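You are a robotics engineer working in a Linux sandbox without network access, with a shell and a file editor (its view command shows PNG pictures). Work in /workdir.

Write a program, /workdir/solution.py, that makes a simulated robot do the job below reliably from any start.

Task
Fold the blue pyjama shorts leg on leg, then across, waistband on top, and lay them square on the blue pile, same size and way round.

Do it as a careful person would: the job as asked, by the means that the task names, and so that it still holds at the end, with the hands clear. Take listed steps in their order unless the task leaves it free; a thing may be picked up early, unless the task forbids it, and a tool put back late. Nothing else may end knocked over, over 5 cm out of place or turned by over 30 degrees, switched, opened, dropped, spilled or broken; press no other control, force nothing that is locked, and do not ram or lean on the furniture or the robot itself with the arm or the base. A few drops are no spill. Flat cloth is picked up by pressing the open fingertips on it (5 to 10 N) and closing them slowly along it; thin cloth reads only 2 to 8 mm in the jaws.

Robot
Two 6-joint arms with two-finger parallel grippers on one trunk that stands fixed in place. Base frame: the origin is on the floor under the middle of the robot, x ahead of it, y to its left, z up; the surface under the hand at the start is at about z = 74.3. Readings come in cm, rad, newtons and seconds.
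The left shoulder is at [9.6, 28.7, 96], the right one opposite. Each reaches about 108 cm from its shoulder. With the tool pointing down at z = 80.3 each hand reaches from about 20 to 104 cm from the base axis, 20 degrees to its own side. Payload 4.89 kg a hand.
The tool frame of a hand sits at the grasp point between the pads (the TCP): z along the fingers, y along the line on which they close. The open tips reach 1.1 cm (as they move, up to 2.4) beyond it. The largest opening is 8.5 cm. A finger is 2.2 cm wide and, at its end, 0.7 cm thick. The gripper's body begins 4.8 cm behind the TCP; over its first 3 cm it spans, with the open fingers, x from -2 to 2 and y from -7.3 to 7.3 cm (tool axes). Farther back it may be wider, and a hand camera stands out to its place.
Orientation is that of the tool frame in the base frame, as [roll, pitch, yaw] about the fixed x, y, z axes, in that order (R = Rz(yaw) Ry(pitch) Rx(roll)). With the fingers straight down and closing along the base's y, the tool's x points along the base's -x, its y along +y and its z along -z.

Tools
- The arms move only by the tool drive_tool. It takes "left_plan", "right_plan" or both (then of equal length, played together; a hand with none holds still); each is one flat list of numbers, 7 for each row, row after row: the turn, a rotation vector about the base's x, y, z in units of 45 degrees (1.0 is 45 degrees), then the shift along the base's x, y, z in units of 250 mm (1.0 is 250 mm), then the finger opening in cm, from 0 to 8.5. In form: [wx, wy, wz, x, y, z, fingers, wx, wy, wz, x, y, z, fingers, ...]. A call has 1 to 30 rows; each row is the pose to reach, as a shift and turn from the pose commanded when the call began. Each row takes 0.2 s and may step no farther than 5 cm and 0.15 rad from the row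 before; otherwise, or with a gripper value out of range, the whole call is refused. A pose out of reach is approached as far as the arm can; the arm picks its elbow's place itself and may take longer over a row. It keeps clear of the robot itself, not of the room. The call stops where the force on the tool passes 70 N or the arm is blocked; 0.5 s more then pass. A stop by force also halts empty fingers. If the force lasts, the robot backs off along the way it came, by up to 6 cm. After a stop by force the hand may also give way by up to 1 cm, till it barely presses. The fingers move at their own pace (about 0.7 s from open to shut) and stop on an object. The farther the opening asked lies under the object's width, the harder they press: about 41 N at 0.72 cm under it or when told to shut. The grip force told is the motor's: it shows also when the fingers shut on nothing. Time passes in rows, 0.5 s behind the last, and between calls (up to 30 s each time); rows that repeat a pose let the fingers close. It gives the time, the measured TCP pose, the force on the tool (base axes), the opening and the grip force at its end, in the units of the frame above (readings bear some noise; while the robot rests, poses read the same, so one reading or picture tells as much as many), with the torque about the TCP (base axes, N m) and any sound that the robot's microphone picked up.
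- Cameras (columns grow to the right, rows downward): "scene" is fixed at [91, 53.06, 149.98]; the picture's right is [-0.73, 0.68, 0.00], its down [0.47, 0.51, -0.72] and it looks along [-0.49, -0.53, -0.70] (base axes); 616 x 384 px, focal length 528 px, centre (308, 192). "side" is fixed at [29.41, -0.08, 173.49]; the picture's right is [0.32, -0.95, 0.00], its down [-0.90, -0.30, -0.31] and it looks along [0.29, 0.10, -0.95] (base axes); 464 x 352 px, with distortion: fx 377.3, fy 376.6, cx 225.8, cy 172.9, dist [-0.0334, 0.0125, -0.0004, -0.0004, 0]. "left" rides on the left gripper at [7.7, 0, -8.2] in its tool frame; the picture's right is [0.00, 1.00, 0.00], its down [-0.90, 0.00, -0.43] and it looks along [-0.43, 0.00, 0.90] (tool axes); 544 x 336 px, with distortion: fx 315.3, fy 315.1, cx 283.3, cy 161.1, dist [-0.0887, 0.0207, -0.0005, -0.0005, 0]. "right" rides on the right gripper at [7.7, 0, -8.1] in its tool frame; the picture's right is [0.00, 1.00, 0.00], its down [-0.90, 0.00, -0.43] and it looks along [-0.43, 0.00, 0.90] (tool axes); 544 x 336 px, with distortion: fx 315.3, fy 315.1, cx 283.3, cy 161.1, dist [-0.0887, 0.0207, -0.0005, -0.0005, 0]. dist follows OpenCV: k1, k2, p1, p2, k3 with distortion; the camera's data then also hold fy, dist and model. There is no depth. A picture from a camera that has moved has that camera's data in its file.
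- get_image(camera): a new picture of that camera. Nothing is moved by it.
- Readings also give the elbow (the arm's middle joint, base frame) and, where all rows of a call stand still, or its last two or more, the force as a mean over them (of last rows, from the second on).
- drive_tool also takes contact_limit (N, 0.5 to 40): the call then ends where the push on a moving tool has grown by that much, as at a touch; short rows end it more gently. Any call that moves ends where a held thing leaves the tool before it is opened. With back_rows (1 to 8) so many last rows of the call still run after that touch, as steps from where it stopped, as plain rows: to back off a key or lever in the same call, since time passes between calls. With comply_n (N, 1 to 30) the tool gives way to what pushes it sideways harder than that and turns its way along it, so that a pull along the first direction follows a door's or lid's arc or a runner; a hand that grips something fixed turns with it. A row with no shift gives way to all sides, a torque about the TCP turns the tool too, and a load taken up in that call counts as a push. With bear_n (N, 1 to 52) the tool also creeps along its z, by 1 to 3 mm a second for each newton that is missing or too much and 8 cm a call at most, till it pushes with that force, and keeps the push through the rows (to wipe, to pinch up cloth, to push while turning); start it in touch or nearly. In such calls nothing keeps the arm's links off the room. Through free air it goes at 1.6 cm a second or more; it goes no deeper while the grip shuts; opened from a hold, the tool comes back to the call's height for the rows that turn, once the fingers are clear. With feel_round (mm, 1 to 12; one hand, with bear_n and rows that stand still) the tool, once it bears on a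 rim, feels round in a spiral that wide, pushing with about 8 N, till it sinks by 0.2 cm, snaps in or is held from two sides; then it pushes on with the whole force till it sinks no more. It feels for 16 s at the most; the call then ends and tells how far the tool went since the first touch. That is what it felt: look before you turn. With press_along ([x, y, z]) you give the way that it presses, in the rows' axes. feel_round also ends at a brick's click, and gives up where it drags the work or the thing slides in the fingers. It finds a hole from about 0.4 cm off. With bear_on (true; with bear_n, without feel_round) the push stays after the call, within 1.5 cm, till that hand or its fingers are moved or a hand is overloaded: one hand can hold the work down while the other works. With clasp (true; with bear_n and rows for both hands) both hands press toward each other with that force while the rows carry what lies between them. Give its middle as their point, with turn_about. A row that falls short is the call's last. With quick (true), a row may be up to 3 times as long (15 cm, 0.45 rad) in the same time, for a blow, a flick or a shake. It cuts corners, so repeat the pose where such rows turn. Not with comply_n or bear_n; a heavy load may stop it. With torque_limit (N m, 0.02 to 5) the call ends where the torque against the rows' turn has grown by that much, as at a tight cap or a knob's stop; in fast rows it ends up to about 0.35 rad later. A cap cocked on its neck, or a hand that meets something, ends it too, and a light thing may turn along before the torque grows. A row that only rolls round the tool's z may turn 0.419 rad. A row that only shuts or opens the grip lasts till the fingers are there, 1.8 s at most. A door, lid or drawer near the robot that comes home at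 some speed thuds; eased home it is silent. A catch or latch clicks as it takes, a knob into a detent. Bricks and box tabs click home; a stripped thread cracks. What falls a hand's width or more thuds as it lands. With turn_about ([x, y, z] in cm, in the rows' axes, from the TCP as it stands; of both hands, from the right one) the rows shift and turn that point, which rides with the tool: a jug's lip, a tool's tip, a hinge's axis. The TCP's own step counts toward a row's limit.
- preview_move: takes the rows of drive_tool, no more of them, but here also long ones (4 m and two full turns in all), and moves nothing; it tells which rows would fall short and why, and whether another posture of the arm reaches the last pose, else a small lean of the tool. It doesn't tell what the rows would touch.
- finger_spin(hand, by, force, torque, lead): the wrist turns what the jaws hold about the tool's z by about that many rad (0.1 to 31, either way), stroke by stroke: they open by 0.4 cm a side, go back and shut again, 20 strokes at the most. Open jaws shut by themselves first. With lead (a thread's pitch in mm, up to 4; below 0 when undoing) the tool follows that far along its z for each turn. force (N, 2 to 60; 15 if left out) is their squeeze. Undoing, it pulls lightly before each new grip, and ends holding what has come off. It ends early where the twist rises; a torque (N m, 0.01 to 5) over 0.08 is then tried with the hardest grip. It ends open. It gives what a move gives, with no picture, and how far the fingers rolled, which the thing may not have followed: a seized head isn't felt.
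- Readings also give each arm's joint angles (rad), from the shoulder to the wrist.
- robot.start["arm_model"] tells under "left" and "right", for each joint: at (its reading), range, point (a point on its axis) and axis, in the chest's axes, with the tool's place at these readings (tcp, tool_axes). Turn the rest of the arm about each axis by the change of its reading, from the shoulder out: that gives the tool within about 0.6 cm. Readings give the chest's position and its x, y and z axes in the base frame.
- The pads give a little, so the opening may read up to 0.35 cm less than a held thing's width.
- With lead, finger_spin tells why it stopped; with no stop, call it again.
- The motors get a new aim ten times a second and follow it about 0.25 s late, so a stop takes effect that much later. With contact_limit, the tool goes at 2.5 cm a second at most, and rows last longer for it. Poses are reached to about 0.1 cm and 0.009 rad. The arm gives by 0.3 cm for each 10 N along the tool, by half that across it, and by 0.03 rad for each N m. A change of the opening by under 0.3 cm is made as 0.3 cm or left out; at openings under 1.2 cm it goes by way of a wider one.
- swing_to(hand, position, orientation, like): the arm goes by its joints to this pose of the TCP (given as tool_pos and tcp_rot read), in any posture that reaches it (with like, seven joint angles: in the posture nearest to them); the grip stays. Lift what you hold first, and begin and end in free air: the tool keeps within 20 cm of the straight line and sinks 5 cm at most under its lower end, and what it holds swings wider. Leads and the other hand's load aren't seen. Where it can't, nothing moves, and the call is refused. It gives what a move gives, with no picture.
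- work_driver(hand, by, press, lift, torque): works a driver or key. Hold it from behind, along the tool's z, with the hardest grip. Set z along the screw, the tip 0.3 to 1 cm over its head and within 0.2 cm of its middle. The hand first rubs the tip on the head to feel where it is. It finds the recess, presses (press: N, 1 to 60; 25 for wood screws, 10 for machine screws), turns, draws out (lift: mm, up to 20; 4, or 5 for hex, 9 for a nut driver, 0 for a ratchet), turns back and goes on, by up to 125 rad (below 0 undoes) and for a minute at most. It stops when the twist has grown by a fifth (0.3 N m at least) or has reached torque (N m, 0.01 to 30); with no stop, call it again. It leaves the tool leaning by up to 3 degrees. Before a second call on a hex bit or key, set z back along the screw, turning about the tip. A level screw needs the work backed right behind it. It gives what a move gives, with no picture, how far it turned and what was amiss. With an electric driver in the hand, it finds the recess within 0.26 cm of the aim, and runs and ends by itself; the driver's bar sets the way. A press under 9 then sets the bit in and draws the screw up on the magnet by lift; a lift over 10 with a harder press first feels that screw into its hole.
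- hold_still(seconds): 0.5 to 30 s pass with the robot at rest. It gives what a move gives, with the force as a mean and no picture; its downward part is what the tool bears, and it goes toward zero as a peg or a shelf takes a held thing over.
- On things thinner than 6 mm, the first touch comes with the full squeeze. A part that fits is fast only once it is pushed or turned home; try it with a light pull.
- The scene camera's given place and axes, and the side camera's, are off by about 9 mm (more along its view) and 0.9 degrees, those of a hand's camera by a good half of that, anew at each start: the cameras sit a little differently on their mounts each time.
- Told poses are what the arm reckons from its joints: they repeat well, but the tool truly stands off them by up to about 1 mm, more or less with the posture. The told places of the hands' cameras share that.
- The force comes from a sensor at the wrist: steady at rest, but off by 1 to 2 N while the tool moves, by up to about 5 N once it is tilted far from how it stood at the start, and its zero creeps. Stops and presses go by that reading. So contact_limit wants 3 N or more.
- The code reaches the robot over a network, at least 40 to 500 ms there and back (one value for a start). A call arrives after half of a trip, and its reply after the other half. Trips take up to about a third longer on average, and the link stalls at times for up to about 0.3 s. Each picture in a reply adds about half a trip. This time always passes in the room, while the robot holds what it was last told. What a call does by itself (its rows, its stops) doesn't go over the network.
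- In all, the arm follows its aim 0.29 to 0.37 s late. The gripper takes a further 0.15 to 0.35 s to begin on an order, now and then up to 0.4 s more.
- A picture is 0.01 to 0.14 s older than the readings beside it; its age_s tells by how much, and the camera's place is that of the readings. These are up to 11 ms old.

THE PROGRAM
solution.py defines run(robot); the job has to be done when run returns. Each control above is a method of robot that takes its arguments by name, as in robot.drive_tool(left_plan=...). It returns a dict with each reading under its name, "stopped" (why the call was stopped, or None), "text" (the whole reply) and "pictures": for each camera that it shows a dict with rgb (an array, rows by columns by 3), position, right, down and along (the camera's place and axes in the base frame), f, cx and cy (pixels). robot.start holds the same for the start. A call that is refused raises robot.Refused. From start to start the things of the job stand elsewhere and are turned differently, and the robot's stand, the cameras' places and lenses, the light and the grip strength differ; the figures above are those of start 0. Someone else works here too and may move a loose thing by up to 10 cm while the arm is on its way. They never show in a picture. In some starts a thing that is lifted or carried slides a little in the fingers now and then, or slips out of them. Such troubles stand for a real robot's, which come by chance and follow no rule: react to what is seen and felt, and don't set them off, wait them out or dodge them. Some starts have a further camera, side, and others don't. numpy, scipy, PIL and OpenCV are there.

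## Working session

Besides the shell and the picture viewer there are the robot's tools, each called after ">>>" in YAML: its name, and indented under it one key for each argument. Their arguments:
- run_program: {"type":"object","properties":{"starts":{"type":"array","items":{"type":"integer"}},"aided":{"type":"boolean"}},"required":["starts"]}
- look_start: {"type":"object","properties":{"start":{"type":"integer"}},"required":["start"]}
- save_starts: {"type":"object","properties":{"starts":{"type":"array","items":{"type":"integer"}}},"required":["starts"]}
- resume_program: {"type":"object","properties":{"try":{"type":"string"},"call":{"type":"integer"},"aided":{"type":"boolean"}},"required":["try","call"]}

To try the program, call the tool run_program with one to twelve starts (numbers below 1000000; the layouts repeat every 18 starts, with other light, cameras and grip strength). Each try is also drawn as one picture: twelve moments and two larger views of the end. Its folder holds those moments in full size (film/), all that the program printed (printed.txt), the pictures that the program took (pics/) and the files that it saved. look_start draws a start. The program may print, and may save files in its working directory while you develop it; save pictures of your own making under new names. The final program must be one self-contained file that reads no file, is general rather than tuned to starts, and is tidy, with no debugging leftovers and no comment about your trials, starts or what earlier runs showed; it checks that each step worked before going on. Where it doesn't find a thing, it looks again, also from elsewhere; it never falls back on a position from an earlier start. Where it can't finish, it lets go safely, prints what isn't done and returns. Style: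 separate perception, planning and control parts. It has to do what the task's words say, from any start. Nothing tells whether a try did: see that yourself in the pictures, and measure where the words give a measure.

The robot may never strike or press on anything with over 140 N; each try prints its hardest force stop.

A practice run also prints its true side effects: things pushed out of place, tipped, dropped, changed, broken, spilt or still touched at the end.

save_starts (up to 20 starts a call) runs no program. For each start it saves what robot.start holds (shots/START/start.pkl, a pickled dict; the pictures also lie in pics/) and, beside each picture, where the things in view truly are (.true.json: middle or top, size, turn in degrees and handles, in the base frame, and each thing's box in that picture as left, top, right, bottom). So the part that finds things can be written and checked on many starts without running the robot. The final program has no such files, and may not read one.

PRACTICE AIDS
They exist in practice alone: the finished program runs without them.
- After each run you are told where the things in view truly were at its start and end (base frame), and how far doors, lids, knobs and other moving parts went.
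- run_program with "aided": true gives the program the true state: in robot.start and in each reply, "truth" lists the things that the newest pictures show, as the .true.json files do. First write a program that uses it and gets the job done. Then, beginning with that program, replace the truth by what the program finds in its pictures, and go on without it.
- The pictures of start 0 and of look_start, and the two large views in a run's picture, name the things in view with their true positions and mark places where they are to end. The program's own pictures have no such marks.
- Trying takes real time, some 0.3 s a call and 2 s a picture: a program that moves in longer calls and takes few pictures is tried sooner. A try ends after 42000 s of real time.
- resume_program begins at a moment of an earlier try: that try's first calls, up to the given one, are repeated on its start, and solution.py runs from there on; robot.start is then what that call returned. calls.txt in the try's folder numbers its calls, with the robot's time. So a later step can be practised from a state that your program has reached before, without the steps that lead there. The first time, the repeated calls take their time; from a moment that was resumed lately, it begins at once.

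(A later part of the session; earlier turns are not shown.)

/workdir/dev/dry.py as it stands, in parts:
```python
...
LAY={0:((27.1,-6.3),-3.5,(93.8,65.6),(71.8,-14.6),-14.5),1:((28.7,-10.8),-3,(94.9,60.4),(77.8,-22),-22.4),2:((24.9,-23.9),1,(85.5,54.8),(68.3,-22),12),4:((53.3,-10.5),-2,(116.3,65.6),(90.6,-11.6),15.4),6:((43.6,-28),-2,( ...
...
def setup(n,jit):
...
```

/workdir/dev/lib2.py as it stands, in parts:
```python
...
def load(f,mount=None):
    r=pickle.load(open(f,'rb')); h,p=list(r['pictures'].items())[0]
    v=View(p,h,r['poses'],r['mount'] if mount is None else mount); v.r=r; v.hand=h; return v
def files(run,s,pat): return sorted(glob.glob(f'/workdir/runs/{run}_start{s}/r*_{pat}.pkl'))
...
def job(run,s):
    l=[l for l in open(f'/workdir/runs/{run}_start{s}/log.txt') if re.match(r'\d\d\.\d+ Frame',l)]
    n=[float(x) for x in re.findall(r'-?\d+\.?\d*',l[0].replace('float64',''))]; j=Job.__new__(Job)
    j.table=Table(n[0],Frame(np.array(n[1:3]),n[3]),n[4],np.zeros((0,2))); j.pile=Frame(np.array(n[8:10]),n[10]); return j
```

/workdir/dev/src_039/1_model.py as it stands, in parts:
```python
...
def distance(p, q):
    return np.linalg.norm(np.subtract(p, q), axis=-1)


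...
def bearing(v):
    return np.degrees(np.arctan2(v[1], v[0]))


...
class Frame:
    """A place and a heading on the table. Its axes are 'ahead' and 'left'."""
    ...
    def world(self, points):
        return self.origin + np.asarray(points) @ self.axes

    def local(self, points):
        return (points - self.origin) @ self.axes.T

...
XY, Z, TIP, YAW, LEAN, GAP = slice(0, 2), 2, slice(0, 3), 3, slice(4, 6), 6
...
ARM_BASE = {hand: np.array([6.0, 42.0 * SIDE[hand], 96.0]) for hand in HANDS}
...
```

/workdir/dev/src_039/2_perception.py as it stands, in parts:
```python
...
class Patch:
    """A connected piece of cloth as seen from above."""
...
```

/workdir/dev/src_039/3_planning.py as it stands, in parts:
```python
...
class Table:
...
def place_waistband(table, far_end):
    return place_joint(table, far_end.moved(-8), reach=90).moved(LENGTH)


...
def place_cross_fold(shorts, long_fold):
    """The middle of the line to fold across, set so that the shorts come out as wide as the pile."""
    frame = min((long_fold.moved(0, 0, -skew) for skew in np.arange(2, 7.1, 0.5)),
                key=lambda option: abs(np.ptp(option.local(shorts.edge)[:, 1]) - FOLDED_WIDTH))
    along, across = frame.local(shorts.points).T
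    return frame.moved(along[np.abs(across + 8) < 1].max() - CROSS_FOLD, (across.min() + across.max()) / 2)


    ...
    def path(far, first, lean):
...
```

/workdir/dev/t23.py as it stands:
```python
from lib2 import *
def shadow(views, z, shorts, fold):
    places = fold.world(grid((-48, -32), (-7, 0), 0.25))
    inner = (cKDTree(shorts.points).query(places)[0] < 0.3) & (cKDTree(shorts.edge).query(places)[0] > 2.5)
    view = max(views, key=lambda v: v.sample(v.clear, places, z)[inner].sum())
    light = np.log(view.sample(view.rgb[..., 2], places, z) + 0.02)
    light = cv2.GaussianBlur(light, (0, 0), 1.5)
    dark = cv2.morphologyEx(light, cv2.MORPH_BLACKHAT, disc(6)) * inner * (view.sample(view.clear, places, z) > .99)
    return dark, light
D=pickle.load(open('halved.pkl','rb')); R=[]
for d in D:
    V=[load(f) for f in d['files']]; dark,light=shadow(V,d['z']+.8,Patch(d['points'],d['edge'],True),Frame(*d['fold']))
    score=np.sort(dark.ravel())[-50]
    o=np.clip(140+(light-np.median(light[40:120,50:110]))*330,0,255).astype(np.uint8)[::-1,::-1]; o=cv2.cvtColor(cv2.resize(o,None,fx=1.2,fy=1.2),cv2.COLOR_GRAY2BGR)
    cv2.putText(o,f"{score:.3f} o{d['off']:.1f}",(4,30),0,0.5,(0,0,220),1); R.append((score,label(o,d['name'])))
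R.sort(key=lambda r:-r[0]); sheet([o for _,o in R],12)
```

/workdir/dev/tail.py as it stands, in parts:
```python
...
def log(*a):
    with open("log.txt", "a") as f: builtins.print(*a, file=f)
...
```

View /workdir/dev/m.jpg

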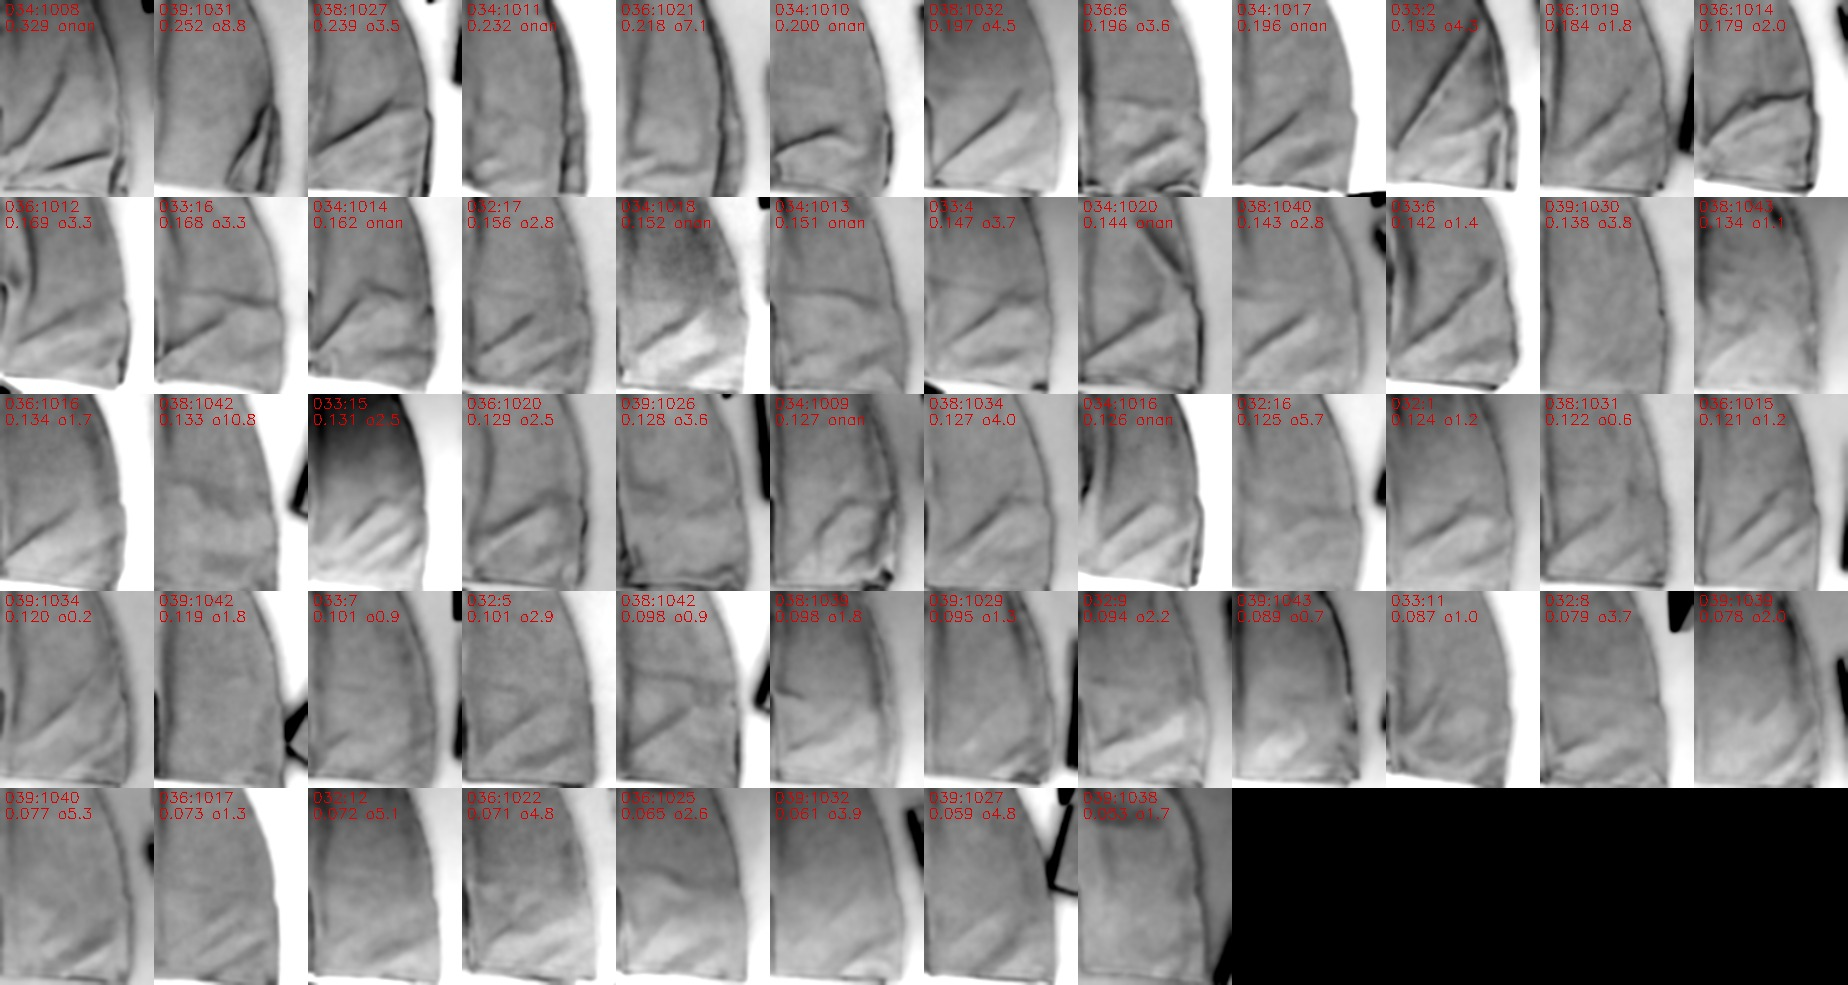

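```bash
cd /workdir/dev; cat > t24.py <<'EOF'
from lib2 import *
import lib2; lib2.log=lambda *a:None
for d in pickle.load(open('halved.pkl','rb')):
    run,s=d['name'].split(':')
    if run<sys.argv[1]: continue
    n0=int(os.path.basename(d['files'][-1])[1:4]); E=[f for f in files(run,s,'right_end') if n0<int(os.path.basename(f)[1:4])<n0+60]
    if not E: continue
    j=job(run,s); p=Patch(d['points'],d['edge'],True); lf=Frame(*d['fold']); f=place_cross_fold(p,lf)
    L=[l for l in open(f'/workdir/runs/{run}_start{s}/log.txt') if re.match(r'\d+ t=',l) and n0<int(l.split()[0])<n0+30 and 'cross:' in l]
    k=max(i for i,l in enumerate(L) if 'pinch n=1 ' in l); g=lambda l:' '.join(f"{w}/{g}" for w,g in re.findall(r'w([-\d.]+) g(\d+)',l))
    v=load(E[0]); T=[t for t in v.r.get('truth') or [] if 'own_corners' in t]
    if not T: continue
    T0=[t for t in load(d['files'][0]).r['truth'] if 'own_corners' in t][0]
    pts=lambda t:np.array(t['own_corners']+[t['neck']])[:,:2]
    a=f.local(pts(T0)); b=j.pile.local(pts(T[0]))
    rot=bearing(b[4]-b[2:4].mean(0))-bearing(a[4]-a[2:4].mean(0))
    print(d['name'],f'sk{lf.heading-f.heading:.1f} turn{j.pile.heading-f.heading:4.0f} |',g(L[k]),'|',g(L[k+1]),f'| rot{rot:5.1f} neck',(b[4]-a[4]+(26,15.2)).round(1),'wc',(b[2:4]-a[2:4]+(26,15.2)).mean(0).round(1),'hem',(b[:2]-a[:2]*(-1,1)+(26,15.2)).mean(0).round(1))
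EOF
python t24.py 036
```

```text
036:1012 sk6.5 turn  -8 | 0.84/40 0.6/33 | 0.72/35 0.6/33 | rot  3.6 neck [-0.4  1.1] wc [0.5 0.6] hem [-2.7 -0.6]
036:1014 sk7.0 turn  24 | 0.68/43 0.68/29 | 0.64/41 0.6/25 | rot -2.3 neck [-0.2 -0.6] wc [-0.9 -0.7] hem [-3.6 -0.1]
036:1015 sk5.5 turn   2 | 0.8/43 0.64/30 | 0.6/35 0.6/29 | rot -3.6 neck [ 0.6 -1.5] wc [-0.5 -1.1] hem [-2.6  0.5]
036:1016 sk7.0 turn  12 | 0.92/37 0.72/14 | 0.88/35 0.72/14 | rot -1.5 neck [-0.  -0.7] wc [-0.5 -1.2] hem [-3.3  0. ]
036:1017 sk6.0 turn  15 | 0.68/74 0.6/51 | 0.65/71 0.6/49 | rot -0.8 neck [-0.6 -0.2] wc [-0.8 -0.4] hem [-2.5  0.2]
036:1019 sk6.0 turn  -1 | 0.96/29 0.72/25 | 0.77/25 0.67/23 | rot  0.0 neck [-0.6  0.1] wc [-0.6  0. ] hem [-2.8 -0.5]
036:1020 sk7.0 turn  -6 | 0.88/60 0.72/50 | 0.76/53 0.68/45 | rot -0.5 neck [-0.3 -0.2] wc [-0.4 -0.3] hem [-2.2 -0.4]
036:1021 sk6.0 turn  12 | 0.76/47 | 0.55/40 0.72/45 | rot-10.2 neck [ 1.1 -6.2] wc [-1.6 -4.1] hem [-3.1 -1.7]
036:1022 sk3.5 turn  39 | 0.68/49 | 0.64/48 0.64/47 | rot -9.0 neck [-0.5 -4.4] wc [-3.2 -4.4] hem [-4.7 -2.7]
036:1025 sk5.0 turn -20 | 0.67/51 | 0.6/42 0.65/50 | rot -9.6 neck [-0.8 -4.6] wc [-3.4 -3.7] hem [-5.4 -1.5]
036:6 sk6.0 turn  16 | 0.67/74 0.67/21 | 0.64/71 0.64/17 | rot -1.5 neck [-0.  -1.8] wc [-0.5 -1.8] hem [-1.8  0.9]
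038:1027 sk6.0 turn   0 | 0.64/74 0.64/66 | 0.6/72 0.64/65 | rot -1.0 neck [-0.3 -1.1] wc [-0.6 -0.8] hem [-2.4 -0. ]
038:1031 sk5.5 turn   3 | 0.8/12 1.15/23 | 0.72/10 1.12/22 | rot -0.1 neck [0.6 0.6] wc [ 0.6 -0.2] hem [-0.9  0.6]
038:1032 sk4.0 turn  19 | 1.04/46 0.64/26 | 0.88/38 0.64/25 | rot -1.5 neck [-0.6  0.7] wc [-1.  0.] hem [-2.1 -0.1]
038:1034 sk4.5 turn  13 | 0.59/33 0.59/53 | 0.53/73 0.55/51 | rot -2.5 neck [-0.  -1.3] wc [-0.8 -1. ] hem [-1.2  0.4]
038:1039 sk6.0 turn  17 | 1.08/36 0.76/27 | 1.01/33 0.68/25 | rot -3.3 neck [ 0.1 -2.5] wc [-0.9 -2. ] hem [-2.3  0.5]
038:1040 sk4.5 turn  33 | 0.67/60 0.72/24 | 0.64/57 0.67/22 | rot -0.8 neck [-1.  -0.6] wc [-1.2 -0.5] hem [-1.3  1.1]
038:1042 sk6.5 turn -11 | 0.66/59 0.82/46 | 0.66/57 0.7/41 | rot  3.4 neck [ 0.2 -0.9] wc [ 1.1 -1.8] hem [-1.8  1. ]
038:1043 sk5.5 turn -20 | 0.77/29 1.05/29 | 0.73/28 0.94/27 | rot  2.0 neck [-2.8  0.4] wc [-2.2 -0.1] hem [-1.6  0.8]
039:1026 sk4.5 turn  10 | 0.8/17 1.0/24 | 0.68/13 0.93/21 | rot  2.2 neck [-0.7 -0.4] wc [ 0.  -1.2] hem [-1.8 -0.8]
039:1027 sk4.5 turn -11 | 0.64/76 0.72/78 | 0.6/76 0.64/70 | rot  1.0 neck [-0.8  0.4] wc [-0.5  0.1] hem [-2.5  0.3]
039:1029 sk5.5 turn   2 | 0.72/61 0.72/55 | 0.68/59 0.68/53 | rot -0.8 neck [-0.4 -0.4] wc [-0.6 -0.4] hem [-2.1  1.2]
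039:1030 sk6.0 turn -11 | 0.66/79 0.73/18 | 0.59/73 0.63/11 | rot  3.5 neck [-0.5  1.1] wc [0.4 1.2] hem [-5.1  1.1]
039:1031 sk7.0 turn   4 | 1.04/23 0.83/22 | 0.72/17 0.72/20 | rot  0.6 neck [0.2 1.3] wc [0.4 0.9] hem [-2.5 -1.2]
039:1032 sk3.5 turn  20 | 0.72/36 0.68/38 | 0.68/33 0.68/38 | rot -0.7 neck [-0.5 -1.5] wc [-0.7 -0.6] hem [-2.7 -0.4]
039:1034 sk5.5 turn   2 | 0.77/59 0.77/69 | 0.64/50 0.64/61 | rot -1.0 neck [-0.1 -0.5] wc [-0.4 -0.5] hem [-2.1  0.4]
039:1038 sk5.0 turn -15 | 0.73/17 0.88/56 | 0.68/15 0.73/45 | rot -7.3 neck [ 1.9 -1.5] wc [-0. -2.] hem [-3.6  1. ]
039:1039 sk4.5 turn  14 | 0.85/29 0.79/29 | 0.72/25 0.72/26 | rot -2.3 neck [-0.2 -0.7] wc [-0.9 -0.9] hem [-3.4 -0.1]
039:1040 sk5.0 turn  28 | 0.72/62 0.67/66 | 0.64/56 0.64/65 | rot -4.3 neck [ 1.  -1.1] wc [-0.3 -0.9] hem [-1.3 -0.1]
039:1042 sk5.0 turn -26 | 0.74/70 0.82/51 | 0.66/64 0.7/44 | rot -5.5 neck [ 0.3 -3.8] wc [-1.3 -3.8] hem [-2.1 -0.9]
039:1043 sk5.0 turn -13 | 0.84/30 1.15/27 | 0.73/27 0.73/23 | rot  0.2 neck [-1.5  1.1] wc [-1.5  1. ] hem [-4.5  0.7]
```

```bash
cd /workdir/dev; cat ed.py; cat > /tmp/p0.py <<'EOF'
import sys; sys.path.insert(0,'/workdir/dev')
import dry; from dry import *
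dry.rng=np.random.default_rng(0)
for n in LAY:
    j,f=setup(n,0); st=(globals().get('place_open_lay') or place_laying)(j.table,j.pile); w=place_waistband(j.table,st)
    print(n,f.local(st.origin),round(st.heading-f.heading),'waist',f.local(w.origin),round(w.heading-f.heading),'hem',f.local(w.world((-45,0))),round(distance(w.world((-41,0)),ARM_BASE['right'][XY])),'near',f.local(j.near.origin))
EOF
python /tmp/p0.py
```

```text
def sub(f,a,b,n=1):
    s=open(f).read(); assert a in s,(f,a); open(f,'w').write(s.replace(a,b,n))
def cut(f,a,b,new=''):
    s=open(f).read(); i=s.index(a); j=s.index(b,i) if b else len(s); open(f,'w').write(s[:i]+new+s[j:])
M,P,L,C,T=['/workdir/dev/src/'+x for x in ('1_model.py','2_perception.py','3_planning.py','4_control.py','5_task.py')]
0 [58.31 23.21] -14 waist [50.54 25.15] -14 hem [ 6.88 36.03] 78 near [ 9.9 34. ]
1 [56.69 46.96] 6 waist [48.73 46.12] 6 hem [ 3.98 41.42] 80 near [ 8.3 34. ]
2 [61.68 31.01] -2 waist [53.68 31.29] -2 hem [ 8.71 32.86] 60 near [12. 34.]
4 [52.97 29.01] -2 waist [48.5  29.17] -2 hem [ 3.53 30.74] 83 near [ 3. 30.]
6 [59.97 31.01] -2 waist [51.97 31.29] -2 hem [ 7.   32.86] 68 near [ 3. 34.]
7 [60.01 31.01] -2 waist [52.02 31.29] -2 hem [ 7.04 32.86] 71 near [11.4 34. ]
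12 [58.13 27.1 ] -10 waist [50.26 28.49] -10 hem [ 5.94 36.31] 80 near [ 3. 34.]
13 [65.16 30.01] -2 waist [57.16 30.29] -2 hem [12.19 31.86] 67 near [12. 34.]
14 [59.27 24.21] -14 waist [51.5  26.15] -14 hem [ 7.84 37.03] 66 near [ 6.3 34. ]
15 [59.97 32.01] -2 waist [51.97 32.29] -2 hem [ 7.   33.86] 69 near [ 3. 34.]
16 [47.97 35.99] 2 waist [48.17 38.06] 16 hem [ 4.91 25.66] 93 near [ 3. 22.]
17 [55.97 31.99] 2 waist [48.5  31.73] 2 hem [ 3.53 30.16] 75 near [ 3. 34.]
```

```bash
cd /workdir/dev; cat t20.py | head -20; python -c "
import pickle
from lib2 import *
d=pickle.load(open('lay3.pkl','rb')); print(type(d),len(d),list(d)[:60]); print(list(d.values())[0][:4] if isinstance(d,dict) else d[0])" | cut -c1-900
```

```text
# real layouts -> lay3.pkl ; feasibility of the halving after a waist hang
from t16 import *
import lib2; lib2.log=log
if not os.path.exists('lay3.pkl'):
  D={}
  for run in ('034','036','038'):
    for d in sorted(glob.glob(f'/workdir/runs/{run}_*')):
        s=d.split('start')[1]; j=job(run,s); t=j.table; t.plants=find_plants([load(f) for f in files(run,s,'survey')[:6]],74.3,t.front,t.depth)
        D[int(s)]=(t.z,t.front.origin,t.front.heading,t.depth,t.plants,j.pile.origin,j.pile.heading)
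  pickle.dump(D,open('lay3.pkl','wb'))
D={s:(Table(d[0],Frame(*d[1:3]),*d[3:5]),Frame(*d[5:])) for s,d in pickle.load(open('lay3.pkl','rb')).items()}
def parts(s,start,moves):
    rows=interpolate(start,[{**start,**moves[0]},*moves[1:]],6); l,r=[Posture(h,rows[h]) for h in HANDS]
    ap=distance(l.balls[:,:,None],r.balls[:,None])-l.radii[:,None]-r.radii
    pl=np.hypot((cKDTree(s.plants).query(l.balls[...,XY])[0]-2).clip(0),(l.balls[...,Z]-s.z-53).clip(0))-l.radii
    return f'apart {ap.min()-3:.1f}@{ap.min((1,2)).argmin()} L {81.9-l.stretch.max():.1f}@{l.stretch.argmax()} R {81.9-r.stretch.max():.1f}@{r.stretch.argmax()} roll {abs(l.roll).max():.0f} {abs(r.roll).max():.0f} plant {pl.min():.1f} low {[float(round((x.balls[...,2]-x.radii).min()-s.z,1)) for x in (l,r)]} n{len(ap)}'
if __name__=='__main__':
 for s in [int(x) for x in sys.argv[1:]] or sorted(D,key=lambda s:s%18):
    t,pile=D[s]; st=place_open_lay(t,pile); out=[]
    for da,db,dt in ((0,0,0),(1.5,1.5,-3),(1.5,-1.5,3),(0,0,-2)):
<class 'dict'> 30 [1008, 1009, 1010, 1011, 1013, 1014, 1016, 1017, 1018, 1020, 1022, 1025, 1012, 1015, 1019, 1021, 1024, 6, 1026, 1027, 1029, 1030, 1031, 1032, 1034, 1038, 1039, 1040, 1042, 1043]
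(74.44998863505374, array([27.29, -6.75]), -3.0, 72.03216639293667)
```

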